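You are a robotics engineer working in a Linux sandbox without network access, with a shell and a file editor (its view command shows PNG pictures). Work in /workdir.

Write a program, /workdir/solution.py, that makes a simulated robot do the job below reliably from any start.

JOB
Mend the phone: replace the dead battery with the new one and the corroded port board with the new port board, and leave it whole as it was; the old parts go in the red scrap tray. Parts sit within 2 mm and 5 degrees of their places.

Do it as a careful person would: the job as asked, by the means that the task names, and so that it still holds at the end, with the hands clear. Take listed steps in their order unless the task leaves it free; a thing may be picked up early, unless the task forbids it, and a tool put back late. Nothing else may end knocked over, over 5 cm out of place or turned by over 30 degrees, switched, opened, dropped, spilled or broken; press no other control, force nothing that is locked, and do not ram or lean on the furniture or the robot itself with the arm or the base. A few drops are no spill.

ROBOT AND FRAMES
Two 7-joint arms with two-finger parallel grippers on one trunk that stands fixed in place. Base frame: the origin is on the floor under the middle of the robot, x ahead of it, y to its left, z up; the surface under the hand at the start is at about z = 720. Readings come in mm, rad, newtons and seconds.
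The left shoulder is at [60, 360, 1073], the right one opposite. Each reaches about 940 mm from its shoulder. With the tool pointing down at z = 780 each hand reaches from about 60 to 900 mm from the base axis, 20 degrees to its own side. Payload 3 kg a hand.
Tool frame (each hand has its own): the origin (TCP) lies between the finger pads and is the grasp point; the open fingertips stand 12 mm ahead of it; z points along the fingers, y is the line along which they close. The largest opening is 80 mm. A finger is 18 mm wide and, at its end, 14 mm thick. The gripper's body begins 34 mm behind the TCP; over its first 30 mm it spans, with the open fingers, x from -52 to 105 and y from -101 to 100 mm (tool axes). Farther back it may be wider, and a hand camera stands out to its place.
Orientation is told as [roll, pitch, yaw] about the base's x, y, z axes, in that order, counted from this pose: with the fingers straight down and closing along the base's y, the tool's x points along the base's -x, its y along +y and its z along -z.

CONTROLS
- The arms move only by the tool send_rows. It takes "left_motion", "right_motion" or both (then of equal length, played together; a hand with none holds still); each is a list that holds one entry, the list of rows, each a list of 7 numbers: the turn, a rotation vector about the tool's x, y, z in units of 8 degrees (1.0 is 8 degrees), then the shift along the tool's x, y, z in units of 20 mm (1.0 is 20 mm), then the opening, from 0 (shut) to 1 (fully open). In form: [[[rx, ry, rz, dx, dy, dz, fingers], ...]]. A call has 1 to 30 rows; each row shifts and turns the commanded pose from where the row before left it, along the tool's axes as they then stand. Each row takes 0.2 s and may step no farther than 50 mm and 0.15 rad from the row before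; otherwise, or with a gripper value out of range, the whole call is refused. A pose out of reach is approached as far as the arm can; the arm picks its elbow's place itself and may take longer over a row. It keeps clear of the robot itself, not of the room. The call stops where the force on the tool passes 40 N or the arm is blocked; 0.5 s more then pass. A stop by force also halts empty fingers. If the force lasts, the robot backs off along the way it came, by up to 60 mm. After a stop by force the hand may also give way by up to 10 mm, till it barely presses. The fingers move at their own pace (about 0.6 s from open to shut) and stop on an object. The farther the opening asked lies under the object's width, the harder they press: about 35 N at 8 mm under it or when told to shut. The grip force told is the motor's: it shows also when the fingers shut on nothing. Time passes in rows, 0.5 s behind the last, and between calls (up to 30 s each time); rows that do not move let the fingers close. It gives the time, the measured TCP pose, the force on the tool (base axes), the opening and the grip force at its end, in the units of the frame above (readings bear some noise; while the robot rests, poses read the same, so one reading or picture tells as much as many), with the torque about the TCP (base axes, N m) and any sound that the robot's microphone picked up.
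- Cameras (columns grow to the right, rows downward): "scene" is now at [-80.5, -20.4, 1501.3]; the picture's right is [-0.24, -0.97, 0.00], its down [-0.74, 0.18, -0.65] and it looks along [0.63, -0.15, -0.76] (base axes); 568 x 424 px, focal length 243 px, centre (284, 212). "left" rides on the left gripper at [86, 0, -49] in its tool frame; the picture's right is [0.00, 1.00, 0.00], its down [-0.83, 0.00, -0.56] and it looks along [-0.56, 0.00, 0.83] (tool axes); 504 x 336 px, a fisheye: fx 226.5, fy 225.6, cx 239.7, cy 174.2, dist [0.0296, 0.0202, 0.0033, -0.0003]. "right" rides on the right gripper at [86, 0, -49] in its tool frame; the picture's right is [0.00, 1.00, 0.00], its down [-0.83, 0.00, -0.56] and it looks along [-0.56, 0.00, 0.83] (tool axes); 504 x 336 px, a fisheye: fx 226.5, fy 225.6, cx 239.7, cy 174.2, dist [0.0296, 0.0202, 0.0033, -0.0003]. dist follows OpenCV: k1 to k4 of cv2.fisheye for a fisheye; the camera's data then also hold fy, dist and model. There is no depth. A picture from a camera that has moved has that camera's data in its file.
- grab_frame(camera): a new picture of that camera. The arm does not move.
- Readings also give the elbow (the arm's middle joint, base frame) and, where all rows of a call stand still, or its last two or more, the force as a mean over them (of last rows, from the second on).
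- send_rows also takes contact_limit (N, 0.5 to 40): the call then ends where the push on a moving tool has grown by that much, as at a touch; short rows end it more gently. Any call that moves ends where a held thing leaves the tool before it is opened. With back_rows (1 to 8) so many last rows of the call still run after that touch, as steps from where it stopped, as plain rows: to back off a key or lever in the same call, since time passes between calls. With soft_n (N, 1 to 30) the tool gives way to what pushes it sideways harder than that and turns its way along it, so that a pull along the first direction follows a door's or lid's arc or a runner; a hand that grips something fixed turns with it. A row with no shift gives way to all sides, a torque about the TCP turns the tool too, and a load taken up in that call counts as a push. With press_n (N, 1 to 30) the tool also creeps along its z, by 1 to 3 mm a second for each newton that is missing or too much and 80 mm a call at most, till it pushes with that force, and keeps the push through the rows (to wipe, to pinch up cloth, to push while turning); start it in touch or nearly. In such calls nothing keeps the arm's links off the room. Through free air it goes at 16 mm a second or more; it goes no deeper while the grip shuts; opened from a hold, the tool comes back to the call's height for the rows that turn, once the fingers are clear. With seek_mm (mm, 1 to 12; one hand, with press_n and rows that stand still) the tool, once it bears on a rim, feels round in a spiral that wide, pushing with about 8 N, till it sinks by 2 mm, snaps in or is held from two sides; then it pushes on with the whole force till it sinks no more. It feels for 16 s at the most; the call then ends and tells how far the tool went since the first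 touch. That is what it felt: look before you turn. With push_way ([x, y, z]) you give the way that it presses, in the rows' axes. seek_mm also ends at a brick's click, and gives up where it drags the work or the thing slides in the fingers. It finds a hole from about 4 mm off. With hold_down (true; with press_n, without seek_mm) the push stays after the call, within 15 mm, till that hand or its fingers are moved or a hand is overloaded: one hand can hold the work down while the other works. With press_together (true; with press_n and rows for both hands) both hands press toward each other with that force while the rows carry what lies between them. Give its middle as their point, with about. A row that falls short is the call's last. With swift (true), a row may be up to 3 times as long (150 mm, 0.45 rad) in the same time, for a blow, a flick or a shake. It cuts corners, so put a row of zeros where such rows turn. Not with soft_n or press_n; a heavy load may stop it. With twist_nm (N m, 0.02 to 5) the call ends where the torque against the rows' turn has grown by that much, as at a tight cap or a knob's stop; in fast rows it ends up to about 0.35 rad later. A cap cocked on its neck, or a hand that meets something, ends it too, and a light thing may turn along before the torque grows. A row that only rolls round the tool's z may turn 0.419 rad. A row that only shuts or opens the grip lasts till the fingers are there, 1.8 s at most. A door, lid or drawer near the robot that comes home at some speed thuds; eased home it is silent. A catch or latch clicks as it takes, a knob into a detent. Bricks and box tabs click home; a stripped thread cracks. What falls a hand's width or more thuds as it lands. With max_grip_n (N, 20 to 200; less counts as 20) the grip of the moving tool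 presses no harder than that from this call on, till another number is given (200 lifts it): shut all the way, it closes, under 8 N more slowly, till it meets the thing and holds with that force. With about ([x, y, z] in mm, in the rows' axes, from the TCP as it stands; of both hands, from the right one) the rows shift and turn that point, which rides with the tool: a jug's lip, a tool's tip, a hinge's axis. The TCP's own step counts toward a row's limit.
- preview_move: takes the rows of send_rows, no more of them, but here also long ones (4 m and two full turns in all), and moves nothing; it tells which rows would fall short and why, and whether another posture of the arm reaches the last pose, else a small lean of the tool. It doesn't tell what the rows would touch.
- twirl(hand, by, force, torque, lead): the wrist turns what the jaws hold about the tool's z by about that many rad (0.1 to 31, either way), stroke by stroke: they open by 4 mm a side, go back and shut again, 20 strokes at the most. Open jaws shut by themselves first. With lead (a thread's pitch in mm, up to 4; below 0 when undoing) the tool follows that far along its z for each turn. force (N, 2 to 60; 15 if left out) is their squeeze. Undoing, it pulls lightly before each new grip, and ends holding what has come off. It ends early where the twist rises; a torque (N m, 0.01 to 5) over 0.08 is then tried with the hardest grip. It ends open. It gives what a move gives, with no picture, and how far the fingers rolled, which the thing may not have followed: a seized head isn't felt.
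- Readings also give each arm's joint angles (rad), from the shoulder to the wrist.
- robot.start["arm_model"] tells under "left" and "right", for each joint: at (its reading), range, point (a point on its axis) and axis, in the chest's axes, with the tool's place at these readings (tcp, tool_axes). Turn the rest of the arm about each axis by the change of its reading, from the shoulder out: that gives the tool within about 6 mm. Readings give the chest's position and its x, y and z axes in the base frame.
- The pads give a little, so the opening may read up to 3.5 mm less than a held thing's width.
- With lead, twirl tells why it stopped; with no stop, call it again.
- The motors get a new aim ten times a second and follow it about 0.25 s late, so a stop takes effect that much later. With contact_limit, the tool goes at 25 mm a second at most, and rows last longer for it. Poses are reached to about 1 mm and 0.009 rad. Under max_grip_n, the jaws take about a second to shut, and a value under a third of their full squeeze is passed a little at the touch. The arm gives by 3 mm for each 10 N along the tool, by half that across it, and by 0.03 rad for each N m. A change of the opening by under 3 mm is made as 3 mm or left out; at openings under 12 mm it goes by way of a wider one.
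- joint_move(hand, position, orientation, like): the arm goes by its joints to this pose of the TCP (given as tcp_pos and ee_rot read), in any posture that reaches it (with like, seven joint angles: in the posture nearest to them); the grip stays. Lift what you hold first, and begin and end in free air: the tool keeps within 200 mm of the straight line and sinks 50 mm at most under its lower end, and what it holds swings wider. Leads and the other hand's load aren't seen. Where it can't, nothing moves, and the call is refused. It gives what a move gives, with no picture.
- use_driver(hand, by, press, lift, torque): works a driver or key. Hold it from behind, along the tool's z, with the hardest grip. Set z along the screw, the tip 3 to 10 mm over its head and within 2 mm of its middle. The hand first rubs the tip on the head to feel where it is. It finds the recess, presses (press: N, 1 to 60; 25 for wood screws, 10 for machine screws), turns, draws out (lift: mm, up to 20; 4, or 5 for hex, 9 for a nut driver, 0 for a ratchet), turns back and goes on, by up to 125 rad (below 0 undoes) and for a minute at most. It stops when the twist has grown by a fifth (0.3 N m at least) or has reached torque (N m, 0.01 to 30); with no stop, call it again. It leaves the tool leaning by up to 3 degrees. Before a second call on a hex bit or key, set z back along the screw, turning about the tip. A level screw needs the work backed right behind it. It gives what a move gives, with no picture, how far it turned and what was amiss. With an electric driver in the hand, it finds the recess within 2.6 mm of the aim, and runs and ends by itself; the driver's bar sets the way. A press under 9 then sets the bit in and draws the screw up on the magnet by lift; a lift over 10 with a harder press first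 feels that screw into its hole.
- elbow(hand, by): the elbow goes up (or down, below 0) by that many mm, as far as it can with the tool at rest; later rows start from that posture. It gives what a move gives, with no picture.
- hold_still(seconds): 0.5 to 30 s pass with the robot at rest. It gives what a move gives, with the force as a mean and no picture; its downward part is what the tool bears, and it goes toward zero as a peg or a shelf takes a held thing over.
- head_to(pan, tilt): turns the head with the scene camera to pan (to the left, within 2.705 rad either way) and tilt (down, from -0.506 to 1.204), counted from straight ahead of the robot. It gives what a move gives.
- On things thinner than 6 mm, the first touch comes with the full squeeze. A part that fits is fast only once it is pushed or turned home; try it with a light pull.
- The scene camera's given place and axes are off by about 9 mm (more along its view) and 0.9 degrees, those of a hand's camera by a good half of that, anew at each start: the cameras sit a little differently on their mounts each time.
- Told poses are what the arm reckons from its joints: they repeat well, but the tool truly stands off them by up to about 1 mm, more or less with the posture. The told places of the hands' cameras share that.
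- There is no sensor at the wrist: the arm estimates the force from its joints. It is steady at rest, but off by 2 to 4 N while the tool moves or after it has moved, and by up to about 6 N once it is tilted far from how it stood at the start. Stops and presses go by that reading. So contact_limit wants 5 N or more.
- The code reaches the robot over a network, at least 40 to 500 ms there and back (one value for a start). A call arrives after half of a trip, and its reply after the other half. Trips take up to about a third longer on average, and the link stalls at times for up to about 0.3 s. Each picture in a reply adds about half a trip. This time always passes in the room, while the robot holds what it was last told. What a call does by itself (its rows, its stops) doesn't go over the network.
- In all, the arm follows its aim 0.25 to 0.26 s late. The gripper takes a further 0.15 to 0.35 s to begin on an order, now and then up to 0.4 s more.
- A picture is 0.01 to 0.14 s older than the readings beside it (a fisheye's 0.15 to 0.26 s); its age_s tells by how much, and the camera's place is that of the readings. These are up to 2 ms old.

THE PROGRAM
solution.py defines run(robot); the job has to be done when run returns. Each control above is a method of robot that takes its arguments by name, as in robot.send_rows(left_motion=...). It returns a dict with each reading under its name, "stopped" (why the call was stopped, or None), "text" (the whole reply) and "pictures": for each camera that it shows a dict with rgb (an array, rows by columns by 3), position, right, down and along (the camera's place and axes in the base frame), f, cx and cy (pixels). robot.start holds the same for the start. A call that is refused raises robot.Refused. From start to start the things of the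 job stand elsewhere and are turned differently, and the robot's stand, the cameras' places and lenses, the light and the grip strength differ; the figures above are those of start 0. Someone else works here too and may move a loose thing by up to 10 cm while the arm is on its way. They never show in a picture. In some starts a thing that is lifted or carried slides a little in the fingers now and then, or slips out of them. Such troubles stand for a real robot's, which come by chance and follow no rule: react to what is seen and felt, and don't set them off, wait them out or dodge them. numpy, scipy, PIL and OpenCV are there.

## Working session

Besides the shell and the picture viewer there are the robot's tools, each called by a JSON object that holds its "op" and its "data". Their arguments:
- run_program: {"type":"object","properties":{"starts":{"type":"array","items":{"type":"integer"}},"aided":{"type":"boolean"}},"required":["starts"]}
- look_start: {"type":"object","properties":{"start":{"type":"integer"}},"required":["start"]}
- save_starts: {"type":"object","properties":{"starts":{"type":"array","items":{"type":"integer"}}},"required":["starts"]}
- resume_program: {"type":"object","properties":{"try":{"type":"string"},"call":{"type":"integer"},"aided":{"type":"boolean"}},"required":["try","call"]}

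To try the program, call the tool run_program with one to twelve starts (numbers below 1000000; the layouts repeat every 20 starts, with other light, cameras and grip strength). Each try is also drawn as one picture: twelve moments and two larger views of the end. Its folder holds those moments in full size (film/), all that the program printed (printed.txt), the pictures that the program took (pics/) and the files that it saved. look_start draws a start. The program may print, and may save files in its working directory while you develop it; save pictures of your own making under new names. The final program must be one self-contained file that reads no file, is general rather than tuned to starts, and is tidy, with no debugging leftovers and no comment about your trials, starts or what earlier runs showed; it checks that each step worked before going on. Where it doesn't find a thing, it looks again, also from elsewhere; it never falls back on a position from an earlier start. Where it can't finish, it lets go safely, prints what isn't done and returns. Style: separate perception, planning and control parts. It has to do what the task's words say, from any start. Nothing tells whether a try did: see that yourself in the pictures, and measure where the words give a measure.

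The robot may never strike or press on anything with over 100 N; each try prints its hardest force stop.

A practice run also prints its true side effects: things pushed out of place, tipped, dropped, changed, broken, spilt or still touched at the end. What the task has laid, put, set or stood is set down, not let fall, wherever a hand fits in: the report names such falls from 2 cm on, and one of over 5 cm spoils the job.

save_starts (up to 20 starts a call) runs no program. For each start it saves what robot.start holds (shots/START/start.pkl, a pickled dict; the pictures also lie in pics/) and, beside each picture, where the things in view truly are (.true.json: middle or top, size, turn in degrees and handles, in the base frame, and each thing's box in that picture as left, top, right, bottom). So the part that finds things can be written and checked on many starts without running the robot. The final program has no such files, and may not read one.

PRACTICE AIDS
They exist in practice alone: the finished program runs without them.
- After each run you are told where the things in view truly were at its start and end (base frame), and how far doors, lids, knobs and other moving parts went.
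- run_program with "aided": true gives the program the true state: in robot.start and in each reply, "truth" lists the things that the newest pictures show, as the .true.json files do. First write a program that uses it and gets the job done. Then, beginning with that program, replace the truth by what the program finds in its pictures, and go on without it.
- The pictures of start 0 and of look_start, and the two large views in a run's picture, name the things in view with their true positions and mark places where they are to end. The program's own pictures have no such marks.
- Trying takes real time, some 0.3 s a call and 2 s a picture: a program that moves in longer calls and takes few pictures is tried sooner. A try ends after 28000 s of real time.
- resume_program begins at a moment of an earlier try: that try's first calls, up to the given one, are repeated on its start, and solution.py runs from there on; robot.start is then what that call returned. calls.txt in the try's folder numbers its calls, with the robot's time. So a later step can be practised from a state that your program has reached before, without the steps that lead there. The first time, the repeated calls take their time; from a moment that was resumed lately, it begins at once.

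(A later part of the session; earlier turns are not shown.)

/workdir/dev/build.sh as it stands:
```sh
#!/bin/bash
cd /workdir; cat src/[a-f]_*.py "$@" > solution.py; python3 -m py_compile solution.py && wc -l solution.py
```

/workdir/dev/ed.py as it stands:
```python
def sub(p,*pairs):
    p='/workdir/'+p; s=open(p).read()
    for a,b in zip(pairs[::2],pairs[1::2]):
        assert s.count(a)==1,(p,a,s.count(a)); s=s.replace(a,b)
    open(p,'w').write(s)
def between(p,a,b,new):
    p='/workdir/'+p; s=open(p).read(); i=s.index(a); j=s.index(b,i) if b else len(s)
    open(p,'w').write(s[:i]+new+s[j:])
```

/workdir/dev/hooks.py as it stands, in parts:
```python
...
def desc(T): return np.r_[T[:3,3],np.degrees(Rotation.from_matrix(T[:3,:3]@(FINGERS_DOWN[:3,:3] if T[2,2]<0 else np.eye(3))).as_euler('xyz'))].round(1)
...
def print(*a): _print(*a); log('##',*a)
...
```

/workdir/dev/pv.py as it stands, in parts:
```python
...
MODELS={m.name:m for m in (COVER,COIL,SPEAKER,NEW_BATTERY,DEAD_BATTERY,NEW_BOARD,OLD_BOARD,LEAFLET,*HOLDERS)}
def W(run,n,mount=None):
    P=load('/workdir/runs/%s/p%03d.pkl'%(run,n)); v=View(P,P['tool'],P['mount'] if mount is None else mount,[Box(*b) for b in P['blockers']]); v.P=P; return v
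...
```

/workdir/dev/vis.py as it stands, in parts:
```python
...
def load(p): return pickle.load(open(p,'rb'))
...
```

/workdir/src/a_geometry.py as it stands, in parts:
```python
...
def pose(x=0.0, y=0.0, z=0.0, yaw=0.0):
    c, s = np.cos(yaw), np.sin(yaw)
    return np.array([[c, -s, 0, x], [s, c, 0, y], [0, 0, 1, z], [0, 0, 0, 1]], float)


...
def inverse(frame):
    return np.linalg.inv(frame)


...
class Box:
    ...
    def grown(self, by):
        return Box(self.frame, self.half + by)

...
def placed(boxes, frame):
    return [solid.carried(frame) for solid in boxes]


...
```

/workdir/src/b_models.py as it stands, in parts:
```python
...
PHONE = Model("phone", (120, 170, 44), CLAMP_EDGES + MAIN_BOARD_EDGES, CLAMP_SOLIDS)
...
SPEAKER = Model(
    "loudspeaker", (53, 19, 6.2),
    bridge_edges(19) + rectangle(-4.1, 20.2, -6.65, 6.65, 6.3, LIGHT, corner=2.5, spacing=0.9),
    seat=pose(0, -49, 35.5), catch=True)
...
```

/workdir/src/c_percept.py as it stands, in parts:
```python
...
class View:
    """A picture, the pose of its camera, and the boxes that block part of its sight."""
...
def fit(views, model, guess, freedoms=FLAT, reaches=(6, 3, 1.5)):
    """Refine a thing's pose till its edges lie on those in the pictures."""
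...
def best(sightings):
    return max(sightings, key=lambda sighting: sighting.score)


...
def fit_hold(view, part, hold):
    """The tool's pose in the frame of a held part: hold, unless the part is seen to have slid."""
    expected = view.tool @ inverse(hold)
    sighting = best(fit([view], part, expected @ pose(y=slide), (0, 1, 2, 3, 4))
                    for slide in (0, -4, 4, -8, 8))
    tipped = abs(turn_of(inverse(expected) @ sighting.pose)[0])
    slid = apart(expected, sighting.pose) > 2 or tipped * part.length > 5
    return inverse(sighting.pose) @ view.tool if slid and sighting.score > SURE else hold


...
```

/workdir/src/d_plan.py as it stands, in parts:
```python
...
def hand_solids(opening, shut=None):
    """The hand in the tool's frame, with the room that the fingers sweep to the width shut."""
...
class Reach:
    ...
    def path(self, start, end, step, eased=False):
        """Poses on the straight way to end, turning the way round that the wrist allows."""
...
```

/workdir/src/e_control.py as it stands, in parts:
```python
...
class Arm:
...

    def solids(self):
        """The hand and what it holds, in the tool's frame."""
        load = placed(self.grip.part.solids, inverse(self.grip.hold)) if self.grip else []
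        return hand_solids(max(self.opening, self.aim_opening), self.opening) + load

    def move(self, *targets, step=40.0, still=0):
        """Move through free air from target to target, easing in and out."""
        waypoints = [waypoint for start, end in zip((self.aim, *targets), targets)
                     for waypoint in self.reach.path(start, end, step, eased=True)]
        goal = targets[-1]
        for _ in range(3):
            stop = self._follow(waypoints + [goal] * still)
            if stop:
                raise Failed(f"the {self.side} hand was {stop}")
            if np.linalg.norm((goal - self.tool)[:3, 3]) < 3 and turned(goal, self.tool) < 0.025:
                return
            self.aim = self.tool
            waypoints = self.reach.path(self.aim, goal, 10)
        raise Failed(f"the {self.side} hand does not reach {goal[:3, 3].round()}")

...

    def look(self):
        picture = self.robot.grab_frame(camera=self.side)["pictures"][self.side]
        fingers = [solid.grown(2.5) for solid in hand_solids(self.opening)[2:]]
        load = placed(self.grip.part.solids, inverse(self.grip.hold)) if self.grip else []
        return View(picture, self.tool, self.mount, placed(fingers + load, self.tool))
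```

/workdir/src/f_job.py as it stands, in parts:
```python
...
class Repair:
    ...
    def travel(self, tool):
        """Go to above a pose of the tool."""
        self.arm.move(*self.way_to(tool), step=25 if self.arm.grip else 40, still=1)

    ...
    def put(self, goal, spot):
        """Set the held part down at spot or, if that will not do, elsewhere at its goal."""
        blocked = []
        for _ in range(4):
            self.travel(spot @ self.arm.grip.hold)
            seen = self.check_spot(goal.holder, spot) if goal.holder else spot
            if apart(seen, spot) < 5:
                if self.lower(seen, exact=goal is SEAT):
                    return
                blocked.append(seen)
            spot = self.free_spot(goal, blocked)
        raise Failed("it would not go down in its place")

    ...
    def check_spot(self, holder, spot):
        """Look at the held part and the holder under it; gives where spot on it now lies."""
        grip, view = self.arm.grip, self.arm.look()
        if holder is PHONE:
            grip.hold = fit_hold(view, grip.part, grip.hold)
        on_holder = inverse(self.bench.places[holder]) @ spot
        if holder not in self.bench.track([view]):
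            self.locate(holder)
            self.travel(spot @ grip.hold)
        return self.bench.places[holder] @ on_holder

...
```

```bash
cd /workdir && cat > /tmp/e.py <<'E'
import sys; sys.path.insert(0,'/workdir/dev')
from ed import *
P='src/e_control.py'
between(P,'    def look(self)',None,'''    def look(self, check_hold=False):
        """A view from the hand's camera, whose sight the fingers and their load block."""
        picture = self.robot.grab_frame(camera=self.side)["pictures"][self.side]
        fingers = [solid.grown(2.5) for solid in hand_solids(self.opening)[2:]]
        view = View(picture, self.tool, self.mount, placed(fingers, self.tool))
        if check_hold:
            self.grip.hold = fit_hold(view, self.grip.part, self.grip.hold)
        view.blockers += placed(self.load(), self.tool)
        return view


''')
between(P,'    def solids(self)','    def move(','''    def load(self):
        """What the hand holds, in the tool's frame."""
        return placed(self.grip.part.solids, inverse(self.grip.hold)) if self.grip else []

    def solids(self):
        return hand_solids(max(self.opening, self.aim_opening), self.opening) + self.load()

''')
sub('src/f_job.py','''        grip, view = self.arm.grip, self.arm.look()
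        if holder is PHONE:
            grip.hold = fit_hold(view, grip.part, grip.hold)
''','''        view = self.arm.look(check_hold=holder is PHONE)
''','self.travel(spot @ grip.hold)','self.travel(spot @ self.arm.grip.hold)')
E
python3 /tmp/e.py && dev/build.sh dev/hooks.py; cd dev; cat > i3.py <<'E'
from pv import *
import os
def raw(v,p,h):
    e=v.tool@inverse(h); s=best(fit([v],p,e@pose(y=k),(0,1,2,3,4)) for k in (0,-4,4,-8,8)); return desc(inverse(e)@s.pose),round(float(s.score),2)
v=W('013_start4',77); v.blockers=v.blockers[:4]; print(raw(v,SPEAKER,v.P['hold'][1]))
# pretend slides: believed hold is off from the real one
import collections
D=collections.defaultdict(list)
for r in ('013_start4','013_start6','013_start9','013_start11','013_start1'):
    for f in sorted(glob.glob('/workdir/runs/%s/p*.pkl'%r)):
        v=W(r,int(f[-7:-4]))
        if not v.P['hold'] or v.P['hold'][0][:3] in ('dea','cor'): continue
        p,h=MODELS[v.P['hold'][0]],v.P['hold'][1]; v.blockers=v.blockers[:4]
        for s in ((0,0,3),(0,3,0),(0,-3,0),(0,6,0)):
            wrong=inverse(pose(*s))@h; g=fit_hold(v,p,wrong); e=desc(h@inverse(g))
            D[p.name,s].append('%.1f'%e[1]+('k' if g is wrong else ''))
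for k,x in D.items(): print(k,*x)
E
python3 i3.py
```

```text
1422 solution.py
(array([ 0.02,  0.54, -2.29, -0.41, -0.02,  0.  ]), 0.89)
('coil plate', (0, 0, 3)) 0.0k 0.0k 0.0k 0.0k 0.0k 0.0k 0.0k 0.0k 0.0k 0.0k
('coil plate', (0, 3, 0)) -0.1 0.0 -0.0 -0.3 -0.1 -0.2 -0.3 -0.5 -0.3 -0.3
('coil plate', (0, -3, 0)) -0.1 0.0 -0.0 -0.3 -0.1 -0.2 -0.3 -0.5 -0.3 -0.3
('coil plate', (0, 6, 0)) -0.1 0.0 -0.0 -0.3 -0.1 -0.2 -0.3 -0.5 -0.3 -0.3
('loudspeaker', (0, 0, 3)) 0.0k 0.0k 0.0k 0.0k 0.0k 0.0k 0.0k 0.0k 0.0k 0.0k 0.0k
('loudspeaker', (0, 3, 0)) 0.5 0.2 -0.0 0.0 0.0 -0.2 0.1 0.0 -0.0 0.2 0.1
('loudspeaker', (0, -3, 0)) 0.5 0.2 -0.0 0.0 0.0 -0.2 0.1 0.0 -0.0 0.2 0.1
('loudspeaker', (0, 6, 0)) 0.5 0.2 -0.0 0.0 0.0 -0.2 0.1 -0.0 -0.0 0.2 0.1
('new port board', (0, 0, 3)) 0.0k 0.0k 0.0k 0.0k 0.0k
('new port board', (0, 3, 0)) 0.5 3.0k 3.0k 0.6 0.4
('new port board', (0, -3, 0)) 0.6 -3.0k -3.0k 0.6 0.6
('new port board', (0, 6, 0)) 0.6 6.0k 6.0k 0.7 0.5
('new battery', (0, 0, 3)) 0.0k 0.0k 0.0k 0.0k 0.0k
('new battery', (0, 3, 0)) -0.4 -0.7 -0.7 -0.7 -1.0
('new battery', (0, -3, 0)) -0.4 -0.7 -0.7 -0.7 -1.0
('new battery', (0, 6, 0)) -0.4 -0.7 -0.7 -0.7 -1.0
('back cover', (0, 0, 3)) 0.0k 0.0k 0.0k 0.0k 0.0k 0.0k 0.0k 0.0k 0.0k 0.0k
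('back cover', (0, 3, 0)) 0.2 0.2 0.3 0.3 0.4 0.3 0.2 0.4 -0.1 -0.0
('back cover', (0, -3, 0)) 0.1 0.2 0.3 0.3 0.4 0.3 0.1 0.4 -0.2 -0.2
('back cover', (0, 6, 0)) 0.1 0.2 0.3 0.3 0.4 0.3 0.2 0.4 -0.1 -0.0
```

```bash
cd /workdir && sed -i 's/if slid and sighting.score > SURE else hold/if slid and sighting.score > LIKELY else hold/' src/c_percept.py && dev/build.sh dev/hooks.py; df -h /workdir | tail -1; du -sh runs
```

```text
1422 solution.py
/dev/vda        252G  2.6G   79G   4% /
1.2G	runs
```

{"op": "run_program", "data": {"starts": [2,3,5,10,14,12,13,15,16,17,19,27], "aided": true}}

```text
start 2: the program crashed; ended at 214 s after 98 calls; force stops 0; side effects: ph battery old is still touched; picture: runs/014_start2/film.png
truly, at the start (base frame, mm): new port board middle [379.0, -7.0, 732.0], turned 168.0 degrees; new battery middle [374.0, -92.0, 732.0], turned -177.0 degrees; back cover middle [560.0, -18.0, 759.0], turned -180.0 degrees; red scrap tray top [755.0, -143.0, 724.0], turned -180.0 degrees; leaflet middle [534.0, -376.0, 853.0], turned -168.0 degrees; clamped phone middle [560.0, -27.0, 740.0], turned -180.0 degrees; red scrap tray middle [755.0, -143.0, 734.0], turned -180.0 degrees; new parts mat middle [376.0, -57.0, 725.0], turned 177.0 degrees
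truly, at the end (base frame, mm): new port board middle [379.0, -7.0, 732.0], turned 168.0 degrees; new battery middle [374.0, -92.0, 732.0], turned -177.0 degrees; loudspeaker middle [440.0, 54.0, 723.0], turned -180.0 degrees; coil plate middle [560.0, -149.0, 723.0], turned 180.0 degrees; back cover middle [680.0, 18.0, 724.0], turned -180.0 degrees; dead battery middle [754.0, -127.0, 767.0], turned 90.0 degrees; corroded port board middle [560.0, 31.0, 757.0], turned -180.0 degrees; red scrap tray top [755.0, -143.0, 724.0], turned -180.0 degrees; red scrap tray middle [755.0, -143.0, 734.0], turned -180.0 degrees; charge port board middle [959.0, -118.0, 732.0], turned -12.0 degrees; charge port board middle [958.0, -183.0, 732.0], turned 163.0 degrees; dual sim holder middle [958.0, -56.0, 731.0], turned -3.0 degrees; clamped phone middle [560.0, -27.0, 740.0], turned -180.0 degrees; ribbed drying mat middle [1005.0, -58.0, 725.0], turned -180.0 degrees; camera bezel middle [960.0, 68.0, 731.0], turned -168.0 degrees; dual sim holder middle [1051.0, -123.0, 731.0], turned 1.0 degrees
Done: take off the back cover.
Done: take out the coil plate.
Done: take out the loudspeaker.
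Traceback (most recent call last):
  File "solution.py", line 1420, in run
    try: _run(SPY[0])
         ~~~~^^^^^^^^
  File "solution.py", line 1346, in run
    repair.bring(part, goal)
    ~~~~~~~~~~~~^^^^^^^^^^^^
  File "solution.py", line 1229, in bring
    self.carry_out(plan)
    ~~~~~~~~~~~~~~^^^^^^
  File "solution.py", line 1238, in carry_out
    self.put(plan.goal, plan.spot)
    ~~~~~~~~^^^^^^^^^^^^^^^^^^^^^^
  File "solution.py", line 1268, in put
    seen = self.check_spot(goal.holder, spot) if goal.holder else spot
           ~~~~~~~~~~~~~~~^^^^^^^^^^^^^^^^^^^
  File "solution.py", line 1284, in check_spot
    view = self.arm.look(check_hold=holder is PHONE)
  File "solution.py", line 1389, in g
    t=_tm.process_time(); r=f(*a,**k); after(r,_tm.process_time()-t,*a,**k); return r
                                       ~~~~~^^^^^^^^^^^^^^^^^^^^^^^^^^^^^^^
TypeError: _look() got an unexpected keyword argument 'check_hold'

start 3: the program crashed; ended at 344 s after 151 calls; force stops 0; side effects: ph battery old is still touched; picture: runs/014_start3/film.png
truly, at the start (base frame, mm): new port board middle [391.0, -73.0, 732.0], turned 180.0 degrees; new battery middle [405.0, -157.0, 732.0], turned -165.0 degrees; back cover middle [560.0, -18.0, 759.0], turned -180.0 degrees; red scrap tray top [755.0, -143.0, 724.0], turned -180.0 degrees; leaflet middle [619.0, -359.0, 853.0], turned 177.0 degrees; new parts mat middle [399.0, -123.0, 725.0], turned -171.0 degrees; clamped phone middle [560.0, -27.0, 740.0], turned -180.0 degrees; camera bezel middle [960.0, 68.0, 731.0], turned -168.0 degrees
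truly, at the end (base frame, mm): new port board middle [391.0, -73.0, 732.0], turned 180.0 degrees; new battery middle [405.0, -157.0, 732.0], turned -165.0 degrees; loudspeaker middle [356.0, -6.0, 723.0], turned -180.0 degrees; coil plate middle [560.0, -150.0, 723.0], turned -180.0 degrees; back cover middle [442.0, 56.0, 724.0], turned 179.0 degrees; dead battery middle [754.0, -143.0, 759.0], turned 0.0 degrees; corroded port board middle [560.0, 31.0, 757.0], turned -180.0 degrees; red scrap tray top [755.0, -143.0, 724.0], turned 180.0 degrees; red scrap tray middle [755.0, -143.0, 734.0], turned 180.0 degrees; charge port board middle [959.0, -118.0, 732.0], turned -12.0 degrees; charge port board middle [958.0, -183.0, 732.0], turned 163.0 degrees; dual sim holder middle [958.0, -56.0, 731.0], turned -3.0 degrees; clamped phone middle [560.0, -27.0, 740.0], turned -180.0 degrees; leaflet middle [619.0, -359.0, 853.0], turned 177.0 degrees; camera module middle [959.0, 2.0, 734.0], turned 16.0 degrees; ribbed drying mat middle [1005.0, -58.0, 725.0], turned -180.0 degrees
Trying again with the back cover: the right hand was stopped in row 9 (right hand): the held thing left the tool; the commanded pose is now the measured one.
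Trying again with the back cover: the fingers closed to 49 mm.
Trying again with the back cover: the fingers closed to 48 mm.
Done: take off the back cover.
Done: take out the coil plate.
Done: take out the loudspeaker.
Trying again with the dead battery: the right hand was stopped in row 12 (right hand): the held thing left the tool; the commanded pose is now the measured one.
Traceback (most recent call last):
  File "solution.py", line 1420, in run
    try: _run(SPY[0])
         ~~~~^^^^^^^^
  File "solution.py", line 1346, in run
    repair.bring(part, goal)
    ~~~~~~~~~~~~^^^^^^^^^^^^
  File "solution.py", line 1229, in bring
    self.carry_out(plan)
    ~~~~~~~~~~~~~~^^^^^^
  File "solution.py", line 1238, in carry_out
    self.put(plan.goal, plan.spot)
    ~~~~~~~~^^^^^^^^^^^^^^^^^^^^^^
  File "solution.py", line 1268, in put
    seen = self.check_spot(goal.holder, spot) if goal.holder else spot
           ~~~~~~~~~~~~~~~^^^^^^^^^^^^^^^^^^^
  File "solution.py", line 1284, in check_spot
    view = self.arm.look(check_hold=holder is PHONE)
  File "solution.py", line 1389, in g
    t=_tm.process_time(); r=f(*a,**k); after(r,_tm.process_time()-t,*a,**k); return r
                                       ~~~~~^^^^^^^^^^^^^^^^^^^^^^^^^^^^^^^
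TypeError: _look() got an unexpected keyword argument 'check_hold'

start 5: the program crashed; ended at 219 s after 99 calls; force stops 0; side effects: ph battery old is still touched; picture: runs/014_start5/film.png
truly, at the start (base frame, mm): new port board middle [507.0, -133.0, 732.0], turned 142.0 degrees; new battery middle [465.0, -207.0, 732.0], turned 157.0 degrees; back cover middle [660.0, -18.0, 759.0], turned -180.0 degrees; red scrap tray top [855.0, -143.0, 724.0], turned -180.0 degrees; new parts mat middle [482.0, -177.0, 725.0], turned 151.0 degrees; leaflet middle [764.0, -398.0, 853.0], turned 180.0 degrees; clamped phone middle [660.0, -27.0, 740.0], turned -180.0 degrees; red scrap tray middle [855.0, -143.0, 734.0], turned -180.0 degrees
truly, at the end (base frame, mm): new port board middle [507.0, -133.0, 732.0], turned 142.0 degrees; new battery middle [465.0, -207.0, 732.0], turned 157.0 degrees; loudspeaker middle [659.0, -198.0, 723.0], turned 180.0 degrees; coil plate middle [660.0, -150.0, 723.0], turned 180.0 degrees; back cover middle [541.0, 7.0, 724.0], turned -180.0 degrees; dead battery middle [831.0, -126.0, 768.0], turned 90.0 degrees; red scrap tray top [855.0, -143.0, 724.0], turned -180.0 degrees; red scrap tray middle [855.0, -143.0, 734.0], turned -180.0 degrees; clamped phone middle [660.0, -27.0, 740.0], turned 180.0 degrees; charge port board middle [1059.0, -118.0, 732.0], turned -12.0 degrees; charge port board middle [1058.0, -183.0, 732.0], turned 163.0 degrees; dual sim holder middle [1058.0, -56.0, 731.0], turned -3.0 degrees; leaflet middle [764.0, -398.0, 853.0], turned 180.0 degrees; ribbed drying mat middle [1105.0, -58.0, 725.0], turned -180.0 degrees; camera bezel middle [1060.0, 68.0, 731.0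], turned -168.0 degrees; dual sim holder middle [1151.0, -123.0, 731.0], turned 1.0 degrees
Done: take off the back cover.
Done: take out the coil plate.
Done: take out the loudspeaker.
Traceback (most recent call last):
  File "solution.py", line 1420, in run
    try: _run(SPY[0])
         ~~~~^^^^^^^^
  File "solution.py", line 1346, in run
    repair.bring(part, goal)
    ~~~~~~~~~~~~^^^^^^^^^^^^
  File "solution.py", line 1229, in bring
    self.carry_out(plan)
    ~~~~~~~~~~~~~~^^^^^^
  File "solution.py", line 1238, in carry_out
    self.put(plan.goal, plan.spot)
    ~~~~~~~~^^^^^^^^^^^^^^^^^^^^^^
  File "solution.py", line 1268, in put
    seen = self.check_spot(goal.holder, spot) if goal.holder else spot
           ~~~~~~~~~~~~~~~^^^^^^^^^^^^^^^^^^^
  File "solution.py", line 1284, in check_spot
    view = self.arm.look(check_hold=holder is PHONE)
  File "solution.py", line 1389, in g
    t=_tm.process_time(); r=f(*a,**k); after(r,_tm.process_time()-t,*a,**k); return r
                                       ~~~~~^^^^^^^^^^^^^^^^^^^^^^^^^^^^^^^
TypeError: _look() got an unexpected keyword argument 'check_hold'

start 10: the program crashed; ended at 220 s after 98 calls; force stops 0; side effects: ph battery old is still touched; picture: runs/014_start10/film.png
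truly, at the start (base frame, mm): new port board middle [459.0, -149.0, 732.0], turned -175.0 degrees; new battery middle [479.0, -232.0, 732.0], turned -160.0 degrees; back cover middle [660.0, -118.0, 759.0], turned -180.0 degrees; red scrap tray top [855.0, -243.0, 724.0], turned -180.0 degrees; new parts mat middle [471.0, -198.0, 725.0], turned -166.0 degrees; clamped phone middle [660.0, -127.0, 740.0], turned -180.0 degrees; leaflet middle [723.0, -439.0, 853.0], turned 180.0 degrees
truly, at the end (base frame, mm): new port board middle [459.0, -149.0, 732.0], turned -175.0 degrees; new battery middle [479.0, -232.0, 732.0], turned -160.0 degrees; loudspeaker middle [659.0, -238.0, 723.0], turned -180.0 degrees; coil plate middle [780.0, -130.0, 723.0], turned 180.0 degrees; back cover middle [516.0, -34.0, 724.0], turned -90.0 degrees; dead battery middle [831.0, -242.0, 767.0], turned 90.0 degrees; red scrap tray top [855.0, -243.0, 724.0], turned -180.0 degrees; red scrap tray middle [855.0, -243.0, 734.0], turned -180.0 degrees; clamped phone middle [659.0, -127.0, 740.0], turned -180.0 degrees; leaflet middle [723.0, -439.0, 853.0], turned 180.0 degrees; charge port board middle [1059.0, -218.0, 732.0], turned -12.0 degrees; charge port board middle [1059.0, -283.0, 732.0], turned 163.0 degrees; dual sim holder middle [1058.0, -156.0, 731.0], turned -3.0 degrees; ribbed drying mat middle [1105.0, -158.0, 725.0], turned -180.0 degrees; camera bezel middle [1060.0, -32.0, 731.0], turned -168.0 degrees; dual sim holder middle [1151.0, -223.0, 731.0], turned 1.0 degrees
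Done: take off the back cover.
Done: take out the coil plate.
Done: take out the loudspeaker.
Traceback (most recent call last):
  File "solution.py", line 1420, in run
    try: _run(SPY[0])
         ~~~~^^^^^^^^
  File "solution.py", line 1346, in run
    repair.bring(part, goal)
    ~~~~~~~~~~~~^^^^^^^^^^^^
  File "solution.py", line 1229, in bring
    self.carry_out(plan)
    ~~~~~~~~~~~~~~^^^^^^
  File "solution.py", line 1238, in carry_out
    self.put(plan.goal, plan.spot)
    ~~~~~~~~^^^^^^^^^^^^^^^^^^^^^^
  File "solution.py", line 1268, in put
    seen = self.check_spot(goal.holder, spot) if goal.holder else spot
           ~~~~~~~~~~~~~~~^^^^^^^^^^^^^^^^^^^
  File "solution.py", line 1284, in check_spot
    view = self.arm.look(check_hold=holder is PHONE)
  File "solution.py", line 1389, in g
    t=_tm.process_time(); r=f(*a,**k); after(r,_tm.process_time()-t,*a,**k); return r
                                       ~~~~~^^^^^^^^^^^^^^^^^^^^^^^^^^^^^^^
TypeError: _look() got an unexpected keyword argument 'check_hold'

start 14: the program crashed; ended at 240 s after 98 calls; force stops 0; side effects: ph battery old is still touched; picture: runs/014_start14/film.png
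truly, at the start (base frame, mm): new port board middle [431.0, 24.0, 732.0], turned 175.0 degrees; new battery middle [436.0, -61.0, 732.0], turned -170.0 degrees; back cover middle [610.0, -18.0, 759.0], turned -180.0 degrees; red scrap tray top [805.0, -143.0, 724.0], turned -180.0 degrees; leaflet middle [572.0, -348.0, 853.0], turned 175.0 degrees; clamped phone middle [610.0, -27.0, 740.0], turned -180.0 degrees; new parts mat middle [434.0, -26.0, 725.0], turned -176.0 degrees; red scrap tray middle [805.0, -143.0, 734.0], turned -180.0 degrees
truly, at the end (base frame, mm): new port board middle [431.0, 24.0, 732.0], turned 175.0 degrees; new battery middle [436.0, -61.0, 732.0], turned -170.0 degrees; loudspeaker middle [526.0, -139.0, 723.0], turned -180.0 degrees; coil plate middle [490.0, 103.0, 723.0], turned -180.0 degrees; back cover middle [659.0, -158.0, 724.0], turned -90.0 degrees; dead battery middle [805.0, -159.0, 767.0], turned 90.0 degrees; corroded port board middle [610.0, 31.0, 757.0], turned -180.0 degrees; red scrap tray top [805.0, -143.0, 724.0], turned -180.0 degrees; red scrap tray middle [805.0, -143.0, 734.0], turned -180.0 degrees; charge port board middle [1008.0, -183.0, 732.0], turned 163.0 degrees; charge port board middle [1009.0, -118.0, 732.0], turned -12.0 degrees; dual sim holder middle [1008.0, -56.0, 731.0], turned -3.0 degrees; clamped phone middle [610.0, -27.0, 740.0], turned -180.0 degrees; ribbed drying mat middle [1055.0, -58.0, 725.0], turned -180.0 degrees; leaflet middle [572.0, -348.0, 853.0], turned 175.0 degrees; camera bezel middle [1010.0, 68.0, 731.0], turned -168.0 degrees
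Done: take off the back cover.
Done: take out the coil plate.
Done: take out the loudspeaker.
Traceback (most recent call last):
  File "solution.py", line 1420, in run
    try: _run(SPY[0])
         ~~~~^^^^^^^^
  File "solution.py", line 1346, in run
    repair.bring(part, goal)
    ~~~~~~~~~~~~^^^^^^^^^^^^
  File "solution.py", line 1229, in bring
    self.carry_out(plan)
    ~~~~~~~~~~~~~~^^^^^^
  File "solution.py", line 1238, in carry_out
    self.put(plan.goal, plan.spot)
    ~~~~~~~~^^^^^^^^^^^^^^^^^^^^^^
  File "solution.py", line 1268, in put
    seen = self.check_spot(goal.holder, spot) if goal.holder else spot
           ~~~~~~~~~~~~~~~^^^^^^^^^^^^^^^^^^^
  File "solution.py", line 1284, in check_spot
    view = self.arm.look(check_hold=holder is PHONE)
  File "solution.py", line 1389, in g
    t=_tm.process_time(); r=f(*a,**k); after(r,_tm.process_time()-t,*a,**k); return r
                                       ~~~~~^^^^^^^^^^^^^^^^^^^^^^^^^^^^^^^
TypeError: _look() got an unexpected keyword argument 'check_hold'

start 12: the program crashed; ended at 228 s after 99 calls; force stops 0; side effects: ph battery old is still touched; picture: runs/014_start12/film.png
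truly, at the start (base frame, mm): new port board middle [398.0, -71.0, 732.0], turned 168.0 degrees; new battery middle [394.0, -156.0, 732.0], turned -177.0 degrees; back cover middle [560.0, -18.0, 759.0], turned -180.0 degrees; red scrap tray top [755.0, -143.0, 724.0], turned -180.0 degrees; leaflet middle [491.0, -389.0, 853.0], turned -180.0 degrees; clamped phone middle [560.0, -27.0, 740.0], turned -180.0 degrees; red scrap tray middle [755.0, -143.0, 734.0], turned -180.0 degrees; new parts mat middle [396.0, -121.0, 725.0], turned 177.0 degrees
truly, at the end (base frame, mm): new port board middle [398.0, -71.0, 732.0], turned 168.0 degrees; new battery middle [394.0, -156.0, 732.0], turned -177.0 degrees; loudspeaker middle [355.0, -7.0, 723.0], turned 179.0 degrees; coil plate middle [560.0, -150.0, 723.0], turned 180.0 degrees; back cover middle [439.0, 43.0, 724.0], turned -180.0 degrees; dead battery middle [754.0, -159.0, 766.0], turned 90.0 degrees; corroded port board middle [560.0, 31.0, 757.0], turned -180.0 degrees; red scrap tray top [755.0, -143.0, 724.0], turned -180.0 degrees; red scrap tray middle [755.0, -143.0, 734.0], turned -180.0 degrees; charge port board middle [958.0, -183.0, 732.0], turned 163.0 degrees; charge port board middle [959.0, -118.0, 732.0], turned -12.0 degrees; dual sim holder middle [958.0, -56.0, 731.0], turned -3.0 degrees; clamped phone middle [560.0, -27.0, 740.0], turned -180.0 degrees; ribbed drying mat middle [1005.0, -58.0, 725.0], turned -180.0 degrees; dual sim holder middle [1051.0, -185.0, 731.0], turned 169.0 degrees; dual sim holder middle [1051.0, -123.0, 731.0], turned 1.0 degrees
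Done: take off the back cover.
Done: take out the coil plate.
Done: take out the loudspeaker.
Traceback (most recent call last):
  File "solution.py", line 1420, in run
    try: _run(SPY[0])
         ~~~~^^^^^^^^
  File "solution.py", line 1346, in run
    repair.bring(part, goal)
    ~~~~~~~~~~~~^^^^^^^^^^^^
  File "solution.py", line 1229, in bring
    self.carry_out(plan)
    ~~~~~~~~~~~~~~^^^^^^
  File "solution.py", line 1238, in carry_out
    self.put(plan.goal, plan.spot)
    ~~~~~~~~^^^^^^^^^^^^^^^^^^^^^^
  File "solution.py", line 1268, in put
    seen = self.check_spot(goal.holder, spot) if goal.holder else spot
           ~~~~~~~~~~~~~~~^^^^^^^^^^^^^^^^^^^
  File "solution.py", line 1284, in check_spot
    view = self.arm.look(check_hold=holder is PHONE)
  File "solution.py", line 1389, in g
    t=_tm.process_time(); r=f(*a,**k); after(r,_tm.process_time()-t,*a,**k); return r
                                       ~~~~~^^^^^^^^^^^^^^^^^^^^^^^^^^^^^^^
TypeError: _look() got an unexpected keyword argument 'check_hold'

start 13: the program crashed; ended at 242 s after 98 calls; force stops 0; side effects: ph battery old is still touched; picture: runs/014_start13/film.png
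truly, at the start (base frame, mm): new port board middle [362.0, -43.0, 732.0], turned 170.0 degrees; new battery middle [361.0, -128.0, 732.0], turned -175.0 degrees; back cover middle [560.0, -18.0, 759.0], turned -180.0 degrees; red scrap tray top [755.0, -143.0, 724.0], turned -180.0 degrees; leaflet middle [578.0, -410.0, 853.0], turned 176.0 degrees; clamped phone middle [560.0, -27.0, 740.0], turned -180.0 degrees; red scrap tray middle [755.0, -143.0, 734.0], turned -180.0 degrees; new parts mat middle [361.0, -93.0, 725.0], turned 179.0 degrees
truly, at the end (base frame, mm): new port board middle [362.0, -43.0, 732.0], turned 170.0 degrees; new battery middle [361.0, -128.0, 732.0], turned -175.0 degrees; loudspeaker middle [440.0, 78.0, 723.0], turned 179.0 degrees; coil plate middle [440.0, 30.0, 723.0], turned 180.0 degrees; back cover middle [560.0, -186.0, 724.0], turned 180.0 degrees; dead battery middle [754.0, -159.0, 767.0], turned 90.0 degrees; corroded port board middle [560.0, 31.0, 757.0], turned 180.0 degrees; red scrap tray top [755.0, -143.0, 724.0], turned -180.0 degrees; red scrap tray middle [755.0, -143.0, 734.0], turned -180.0 degrees; charge port board middle [958.0, -183.0, 732.0], turned 163.0 degrees; charge port board middle [959.0, -118.0, 732.0], turned -12.0 degrees; dual sim holder middle [958.0, -57.0, 731.0], turned -3.0 degrees; clamped phone middle [560.0, -27.0, 740.0], turned 180.0 degrees; camera module middle [959.0, 2.0, 734.0], turned 15.0 degrees; ribbed drying mat middle [1005.0, -58.0, 725.0], turned -180.0 degrees; leaflet middle [578.0, -410.0, 853.0], turned 176.0 degrees
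Done: take off the back cover.
Done: take out the coil plate.
Done: take out the loudspeaker.
Traceback (most recent call last):
  File "solution.py", line 1420, in run
    try: _run(SPY[0])
         ~~~~^^^^^^^^
  File "solution.py", line 1346, in run
    repair.bring(part, goal)
    ~~~~~~~~~~~~^^^^^^^^^^^^
  File "solution.py", line 1229, in bring
    self.carry_out(plan)
    ~~~~~~~~~~~~~~^^^^^^
  File "solution.py", line 1238, in carry_out
    self.put(plan.goal, plan.spot)
    ~~~~~~~~^^^^^^^^^^^^^^^^^^^^^^
  File "solution.py", line 1268, in put
    seen = self.check_spot(goal.holder, spot) if goal.holder else spot
           ~~~~~~~~~~~~~~~^^^^^^^^^^^^^^^^^^^
  File "solution.py", line 1284, in check_spot
    view = self.arm.look(check_hold=holder is PHONE)
  File "solution.py", line 1389, in g
    t=_tm.process_time(); r=f(*a,**k); after(r,_tm.process_time()-t,*a,**k); return r
                                       ~~~~~^^^^^^^^^^^^^^^^^^^^^^^^^^^^^^^
TypeError: _look() got an unexpected keyword argument 'check_hold'

start 15: the program crashed; ended at 245 s after 115 calls; force stops 0; side effects: ph board old is still touched; picture: runs/014_start15/film.png
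truly, at the start (base frame, mm): new port board middle [388.0, -52.0, 732.0], turned 163.0 degrees; new battery middle [375.0, -136.0, 732.0], turned 178.0 degrees; back cover middle [560.0, -18.0, 759.0], turned -180.0 degrees; red scrap tray top [755.0, -143.0, 724.0], turned -180.0 degrees; leaflet middle [580.0, -379.0, 853.0], turned -179.0 degrees; new parts mat middle [380.0, -101.0, 725.0], turned 172.0 degrees; clamped phone middle [560.0, -27.0, 740.0], turned -180.0 degrees; red scrap tray middle [755.0, -143.0, 734.0], turned -180.0 degrees; camera bezel middle [960.0, 67.0, 731.0], turned -168.0 degrees; camera module middle [959.0, 2.0, 734.0], turned 15.0 degrees
truly, at the end (base frame, mm): new port board middle [388.0, -52.0, 732.0], turned 163.0 degrees; new battery middle [375.0, -136.0, 732.0], turned 178.0 degrees; loudspeaker middle [440.0, 78.0, 723.0], turned 180.0 degrees; coil plate middle [441.0, 30.0, 723.0], turned -180.0 degrees; back cover middle [609.0, -162.0, 724.0], turned -90.0 degrees; dead battery middle [755.0, -157.0, 726.0], turned 89.0 degrees; corroded port board middle [755.0, -111.0, 767.0], turned -180.0 degrees; red scrap tray top [755.0, -143.0, 724.0], turned -180.0 degrees; red scrap tray middle [755.0, -143.0, 734.0], turned -180.0 degrees; charge port board middle [959.0, -118.0, 732.0], turned -12.0 degrees; dual sim holder middle [958.0, -57.0, 731.0], turned -3.0 degrees; clamped phone middle [560.0, -27.0, 740.0], turned 180.0 degrees; charge port board middle [958.0, -183.0, 732.0], turned 163.0 degrees; camera module middle [959.0, 2.0, 734.0], turned 15.0 degrees; ribbed drying mat middle [1005.0, -58.0, 725.0], turned -180.0 degrees; camera bezel middle [960.0, 67.0, 731.0], turned -168.0 degrees
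Done: take off the back cover.
Done: take out the coil plate.
Done: take out the loudspeaker.
Trying again with the dead battery: the right hand was stopped in row 20 (right hand): the held thing left the tool; the commanded pose is now the measured one.
Done: put the dead battery in the scrap tray.
Traceback (most recent call last):
  File "solution.py", line 1420, in run
    try: _run(SPY[0])
         ~~~~^^^^^^^^
  File "solution.py", line 1346, in run
    repair.bring(part, goal)
    ~~~~~~~~~~~~^^^^^^^^^^^^
  File "solution.py", line 1229, in bring
    self.carry_out(plan)
    ~~~~~~~~~~~~~~^^^^^^
  File "solution.py", line 1238, in carry_out
    self.put(plan.goal, plan.spot)
    ~~~~~~~~^^^^^^^^^^^^^^^^^^^^^^
  File "solution.py", line 1268, in put
    seen = self.check_spot(goal.holder, spot) if goal.holder else spot
           ~~~~~~~~~~~~~~~^^^^^^^^^^^^^^^^^^^
  File "solution.py", line 1284, in check_spot
    view = self.arm.look(check_hold=holder is PHONE)
  File "solution.py", line 1389, in g
    t=_tm.process_time(); r=f(*a,**k); after(r,_tm.process_time()-t,*a,**k); return r
                                       ~~~~~^^^^^^^^^^^^^^^^^^^^^^^^^^^^^^^
TypeError: _look() got an unexpected keyword argument 'check_hold'

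start 16: the program crashed; ended at 257 s after 119 calls; force stops 0; side effects: ph board old is still touched; picture: runs/014_start16/film.png
truly, at the start (base frame, mm): new port board middle [403.0, -205.0, 732.0], turned 161.0 degrees; new battery middle [388.0, -289.0, 732.0], turned 176.0 degrees; back cover middle [560.0, -118.0, 759.0], turned -180.0 degrees; red scrap tray top [755.0, -243.0, 724.0], turned -180.0 degrees; leaflet middle [658.0, -503.0, 853.0], turned 177.0 degrees; new parts mat middle [394.0, -254.0, 725.0], turned 170.0 degrees; clamped phone middle [560.0, -127.0, 740.0], turned -180.0 degrees; red scrap tray middle [755.0, -243.0, 734.0], turned -180.0 degrees
truly, at the end (base frame, mm): new port board middle [403.0, -205.0, 732.0], turned 161.0 degrees; new battery middle [388.0, -289.0, 732.0], turned 176.0 degrees; loudspeaker middle [680.0, -142.0, 723.0], turned -180.0 degrees; coil plate middle [559.0, -250.0, 723.0], turned -180.0 degrees; back cover middle [440.0, -82.0, 724.0], turned -180.0 degrees; dead battery middle [728.0, -215.0, 726.0], turned 90.0 degrees; corroded port board middle [770.0, -258.0, 766.0], turned 90.0 degrees; red scrap tray top [755.0, -243.0, 724.0], turned -180.0 degrees; red scrap tray middle [755.0, -243.0, 734.0], turned -180.0 degrees; charge port board middle [959.0, -283.0, 732.0], turned 163.0 degrees; charge port board middle [959.0, -218.0, 732.0], turned -12.0 degrees; camera module middle [959.0, -98.0, 734.0], turned 16.0 degrees; clamped phone middle [560.0, -127.0, 740.0], turned -180.0 degrees; ribbed drying mat middle [1005.0, -158.0, 725.0], turned -180.0 degrees; leaflet middle [658.0, -503.0, 853.0], turned 177.0 degrees; dual sim holder middle [1051.0,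 -285.0, 731.0], turned 169.0 degrees
Done: take off the back cover.
Done: take out the coil plate.
Done: take out the loudspeaker.
Trying again with the dead battery: the right hand was stopped in row 15 (right hand): the held thing left the tool; the commanded pose is now the measured one.
Done: put the dead battery in the scrap tray.
Traceback (most recent call last):
  File "solution.py", line 1420, in run
    try: _run(SPY[0])
         ~~~~^^^^^^^^
  File "solution.py", line 1346, in run
    repair.bring(part, goal)
    ~~~~~~~~~~~~^^^^^^^^^^^^
  File "solution.py", line 1229, in bring
    self.carry_out(plan)
    ~~~~~~~~~~~~~~^^^^^^
  File "solution.py", line 1238, in carry_out
    self.put(plan.goal, plan.spot)
    ~~~~~~~~^^^^^^^^^^^^^^^^^^^^^^
  File "solution.py", line 1268, in put
    seen = self.check_spot(goal.holder, spot) if goal.holder else spot
           ~~~~~~~~~~~~~~~^^^^^^^^^^^^^^^^^^^
  File "solution.py", line 1284, in check_spot
    view = self.arm.look(check_hold=holder is PHONE)
  File "solution.py", line 1389, in g
    t=_tm.process_time(); r=f(*a,**k); after(r,_tm.process_time()-t,*a,**k); return r
                                       ~~~~~^^^^^^^^^^^^^^^^^^^^^^^^^^^^^^^
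TypeError: _look() got an unexpected keyword argument 'check_hold'

start 17: the program crashed; ended at 241 s after 98 calls; force stops 0; side effects: ph battery old is still touched; picture: runs/014_start17/film.png
truly, at the start (base frame, mm): new port board middle [355.0, -55.0, 732.0], turned -175.0 degrees; new battery middle [377.0, -138.0, 732.0], turned -160.0 degrees; back cover middle [560.0, -68.0, 759.0], turned -180.0 degrees; red scrap tray top [755.0, -193.0, 724.0], turned -180.0 degrees; leaflet middle [508.0, -437.0, 853.0], turned 176.0 degrees; clamped phone middle [560.0, -77.0, 740.0], turned -180.0 degrees; new parts mat middle [368.0, -104.0, 725.0], turned -166.0 degrees; red scrap tray middle [755.0, -193.0, 734.0], turned -180.0 degrees
truly, at the end (base frame, mm): new port board middle [355.0, -55.0, 732.0], turned -175.0 degrees; new battery middle [377.0, -138.0, 732.0], turned -160.0 degrees; loudspeaker middle [440.0, 28.0, 723.0], turned 180.0 degrees; coil plate middle [499.0, -212.0, 723.0], turned -180.0 degrees; back cover middle [584.0, -236.0, 724.0], turned -180.0 degrees; dead battery middle [755.0, -209.0, 767.0], turned 90.0 degrees; corroded port board middle [560.0, -19.0, 757.0], turned -180.0 degrees; red scrap tray top [755.0, -193.0, 724.0], turned -180.0 degrees; red scrap tray middle [755.0, -193.0, 734.0], turned -180.0 degrees; charge port board middle [958.0, -233.0, 732.0], turned 163.0 degrees; charge port board middle [959.0, -168.0, 732.0], turned -12.0 degrees; dual sim holder middle [958.0, -106.0, 731.0], turned -3.0 degrees; clamped phone middle [560.0, -77.0, 740.0], turned -180.0 degrees; ribbed drying mat middle [1005.0, -108.0, 725.0], turned -180.0 degrees; dual sim holder middle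 [1051.0, -235.0, 731.0], turned 169.0 degrees; dual sim holder middle [1051.0, -173.0, 731.0], turned 1.0 degrees
Done: take off the back cover.
Done: take out the coil plate.
Done: take out the loudspeaker.
Traceback (most recent call last):
  File "solution.py", line 1420, in run
    try: _run(SPY[0])
         ~~~~^^^^^^^^
  File "solution.py", line 1346, in run
    repair.bring(part, goal)
    ~~~~~~~~~~~~^^^^^^^^^^^^
  File "solution.py", line 1229, in bring
    self.carry_out(plan)
    ~~~~~~~~~~~~~~^^^^^^
  File "solution.py", line 1238, in carry_out
    self.put(plan.goal, plan.spot)
    ~~~~~~~~^^^^^^^^^^^^^^^^^^^^^^
  File "solution.py", line 1268, in put
    seen = self.check_spot(goal.holder, spot) if goal.holder else spot
           ~~~~~~~~~~~~~~~^^^^^^^^^^^^^^^^^^^
  File "solution.py", line 1284, in check_spot
    view = self.arm.look(check_hold=holder is PHONE)
  File "solution.py", line 1389, in g
    t=_tm.process_time(); r=f(*a,**k); after(r,_tm.process_time()-t,*a,**k); return r
                                       ~~~~~^^^^^^^^^^^^^^^^^^^^^^^^^^^^^^^
TypeError: _look() got an unexpected keyword argument 'check_hold'

start 19: the program crashed; ended at 219 s after 98 calls; force stops 0; side effects: ph battery old is still touched; picture: runs/014_start19/film.png
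truly, at the start (base frame, mm): new port board middle [399.0, -47.0, 732.0], turned 147.0 degrees; new battery middle [364.0, -125.0, 732.0], turned 162.0 degrees; back cover middle [560.0, -68.0, 759.0], turned -180.0 degrees; red scrap tray top [755.0, -193.0, 724.0], turned -180.0 degrees; leaflet middle [543.0, -420.0, 853.0], turned -180.0 degrees; clamped phone middle [560.0, -77.0, 740.0], turned -180.0 degrees; new parts mat middle [379.0, -93.0, 725.0], turned 156.0 degrees; red scrap tray middle [755.0, -193.0, 734.0], turned -180.0 degrees
truly, at the end (base frame, mm): new port board middle [399.0, -47.0, 732.0], turned 147.0 degrees; new battery middle [364.0, -125.0, 732.0], turned 162.0 degrees; loudspeaker middle [476.0, -188.0, 723.0], turned 180.0 degrees; coil plate middle [560.0, -200.0, 723.0], turned -180.0 degrees; back cover middle [680.0, -32.0, 724.0], turned -180.0 degrees; dead battery middle [755.0, -208.0, 767.0], turned 90.0 degrees; corroded port board middle [559.0, -19.0, 757.0], turned -180.0 degrees; red scrap tray top [755.0, -193.0, 724.0], turned -180.0 degrees; red scrap tray middle [755.0, -193.0, 734.0], turned -180.0 degrees; charge port board middle [958.0, -233.0, 732.0], turned 163.0 degrees; charge port board middle [959.0, -168.0, 732.0], turned -12.0 degrees; dual sim holder middle [958.0, -106.0, 731.0], turned -3.0 degrees; clamped phone middle [559.0, -77.0, 740.0], turned -180.0 degrees; camera module middle [959.0, -48.0, 734.0], turned 16.0 degrees; ribbed drying mat middle [1005.0, -108.0, 725.0], turned -180.0 degrees; leaflet middle [543.0, -420.0, 853.0], turned -180.0 degrees
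Done: take off the back cover.
Done: take out the coil plate.
Done: take out the loudspeaker.
Traceback (most recent call last):
  File "solution.py", line 1420, in run
    try: _run(SPY[0])
         ~~~~^^^^^^^^
  File "solution.py", line 1346, in run
    repair.bring(part, goal)
    ~~~~~~~~~~~~^^^^^^^^^^^^
  File "solution.py", line 1229, in bring
    self.carry_out(plan)
    ~~~~~~~~~~~~~~^^^^^^
  File "solution.py", line 1238, in carry_out
    self.put(plan.goal, plan.spot)
    ~~~~~~~~^^^^^^^^^^^^^^^^^^^^^^
  File "solution.py", line 1268, in put
    seen = self.check_spot(goal.holder, spot) if goal.holder else spot
           ~~~~~~~~~~~~~~~^^^^^^^^^^^^^^^^^^^
  File "solution.py", line 1284, in check_spot
    view = self.arm.look(check_hold=holder is PHONE)
  File "solution.py", line 1389, in g
    t=_tm.process_time(); r=f(*a,**k); after(r,_tm.process_time()-t,*a,**k); return r
                                       ~~~~~^^^^^^^^^^^^^^^^^^^^^^^^^^^^^^^
TypeError: _look() got an unexpected keyword argument 'check_hold'

start 27: the program crashed; ended at 230 s after 100 calls; force stops 0; side effects: ph battery old is still touched; picture: runs/014_start27/film.png
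truly, at the start (base frame, mm): new port board middle [698.0, -151.0, 732.0], turned -85.0 degrees; new battery middle [780.0, -130.0, 732.0], turned -70.0 degrees; back cover middle [718.0, 60.0, 759.0], turned -90.0 degrees; red scrap tray top [843.0, 255.0, 724.0], turned -90.0 degrees; new parts mat middle [746.0, -138.0, 725.0], turned -76.0 degrees; camera bezel middle [633.0, 460.0, 731.0], turned -78.0 degrees; camera module middle [698.0, 459.0, 734.0], turned 105.0 degrees; clamped phone middle [727.0, 60.0, 740.0], turned -90.0 degrees; dual sim holder middle [757.0, 458.0, 731.0], turned 87.0 degrees; red scrap tray middle [843.0, 255.0, 734.0], turned -90.0 degrees; camera bezel middle [638.0, 552.0, 731.0], turned -108.0 degrees; charge port board middle [818.0, 459.0, 732.0], turned 78.0 degrees; ribbed drying mat middle [758.0, 505.0, 725.0], turned -90.0 degrees; camera bezel middle [695.0, 551.0, 731.0], turned 77.0 degrees; dual sim holder middle [756.0, 552.0, 731.0], turned -92.0 degrees; charge port board middle [883.0, 458.0, 732.0], turned -107.0 degrees
truly, at the end (base frame, mm): new port board middle [698.0, -151.0, 732.0], turned -85.0 degrees; new battery middle [780.0, -130.0, 732.0], turned -70.0 degrees; loudspeaker middle [598.0, 60.0, 723.0], turned -90.0 degrees; coil plate middle [693.0, 265.0, 723.0], turned -91.0 degrees; back cover middle [681.0, 180.0, 724.0], turned -90.0 degrees; dead battery middle [810.0, 255.0, 767.0], turned 89.0 degrees; corroded port board middle [669.0, 60.0, 757.0], turned -90.0 degrees; red scrap tray top [843.0, 255.0, 724.0], turned -90.0 degrees; red scrap tray middle [843.0, 255.0, 734.0], turned -90.0 degrees; charge port board middle [818.0, 459.0, 732.0], turned 78.0 degrees; dual sim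 holder middle [757.0, 458.0, 731.0], turned 87.0 degrees; clamped phone middle [727.0, 60.0, 740.0], turned -90.0 degrees; charge port board middle [883.0, 458.0, 732.0], turned -107.0 degrees; camera module middle [698.0, 459.0, 734.0], turned 105.0 degrees; ribbed drying mat middle [758.0, 505.0, 725.0], turned -90.0 degrees; camera bezel middle [633.0, 460.0, 731.0], turned -78.0 degrees
Done: take off the back cover.
Done: take out the coil plate.
Done: take out the loudspeaker.
Traceback (most recent call last):
  File "solution.py", line 1420, in run
    try: _run(SPY[0])
         ~~~~^^^^^^^^
  File "solution.py", line 1346, in run
    repair.bring(part, goal)
    ~~~~~~~~~~~~^^^^^^^^^^^^
  File "solution.py", line 1229, in bring
    self.carry_out(plan)
    ~~~~~~~~~~~~~~^^^^^^
  File "solution.py", line 1238, in carry_out
    self.put(plan.goal, plan.spot)
    ~~~~~~~~^^^^^^^^^^^^^^^^^^^^^^
  File "solution.py", line 1268, in put
    seen = self.check_spot(goal.holder, spot) if goal.holder else spot
           ~~~~~~~~~~~~~~~^^^^^^^^^^^^^^^^^^^
  File "solution.py", line 1284, in check_spot
    view = self.arm.look(check_hold=holder is PHONE)
  File "solution.py", line 1389, in g
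    t=_tm.process_time(); r=f(*a,**k); after(r,_tm.process_time()-t,*a,**k); return r
                                       ~~~~~^^^^^^^^^^^^^^^^^^^^^^^^^^^^^^^
TypeError: _look() got an unexpected keyword argument 'check_hold'
```

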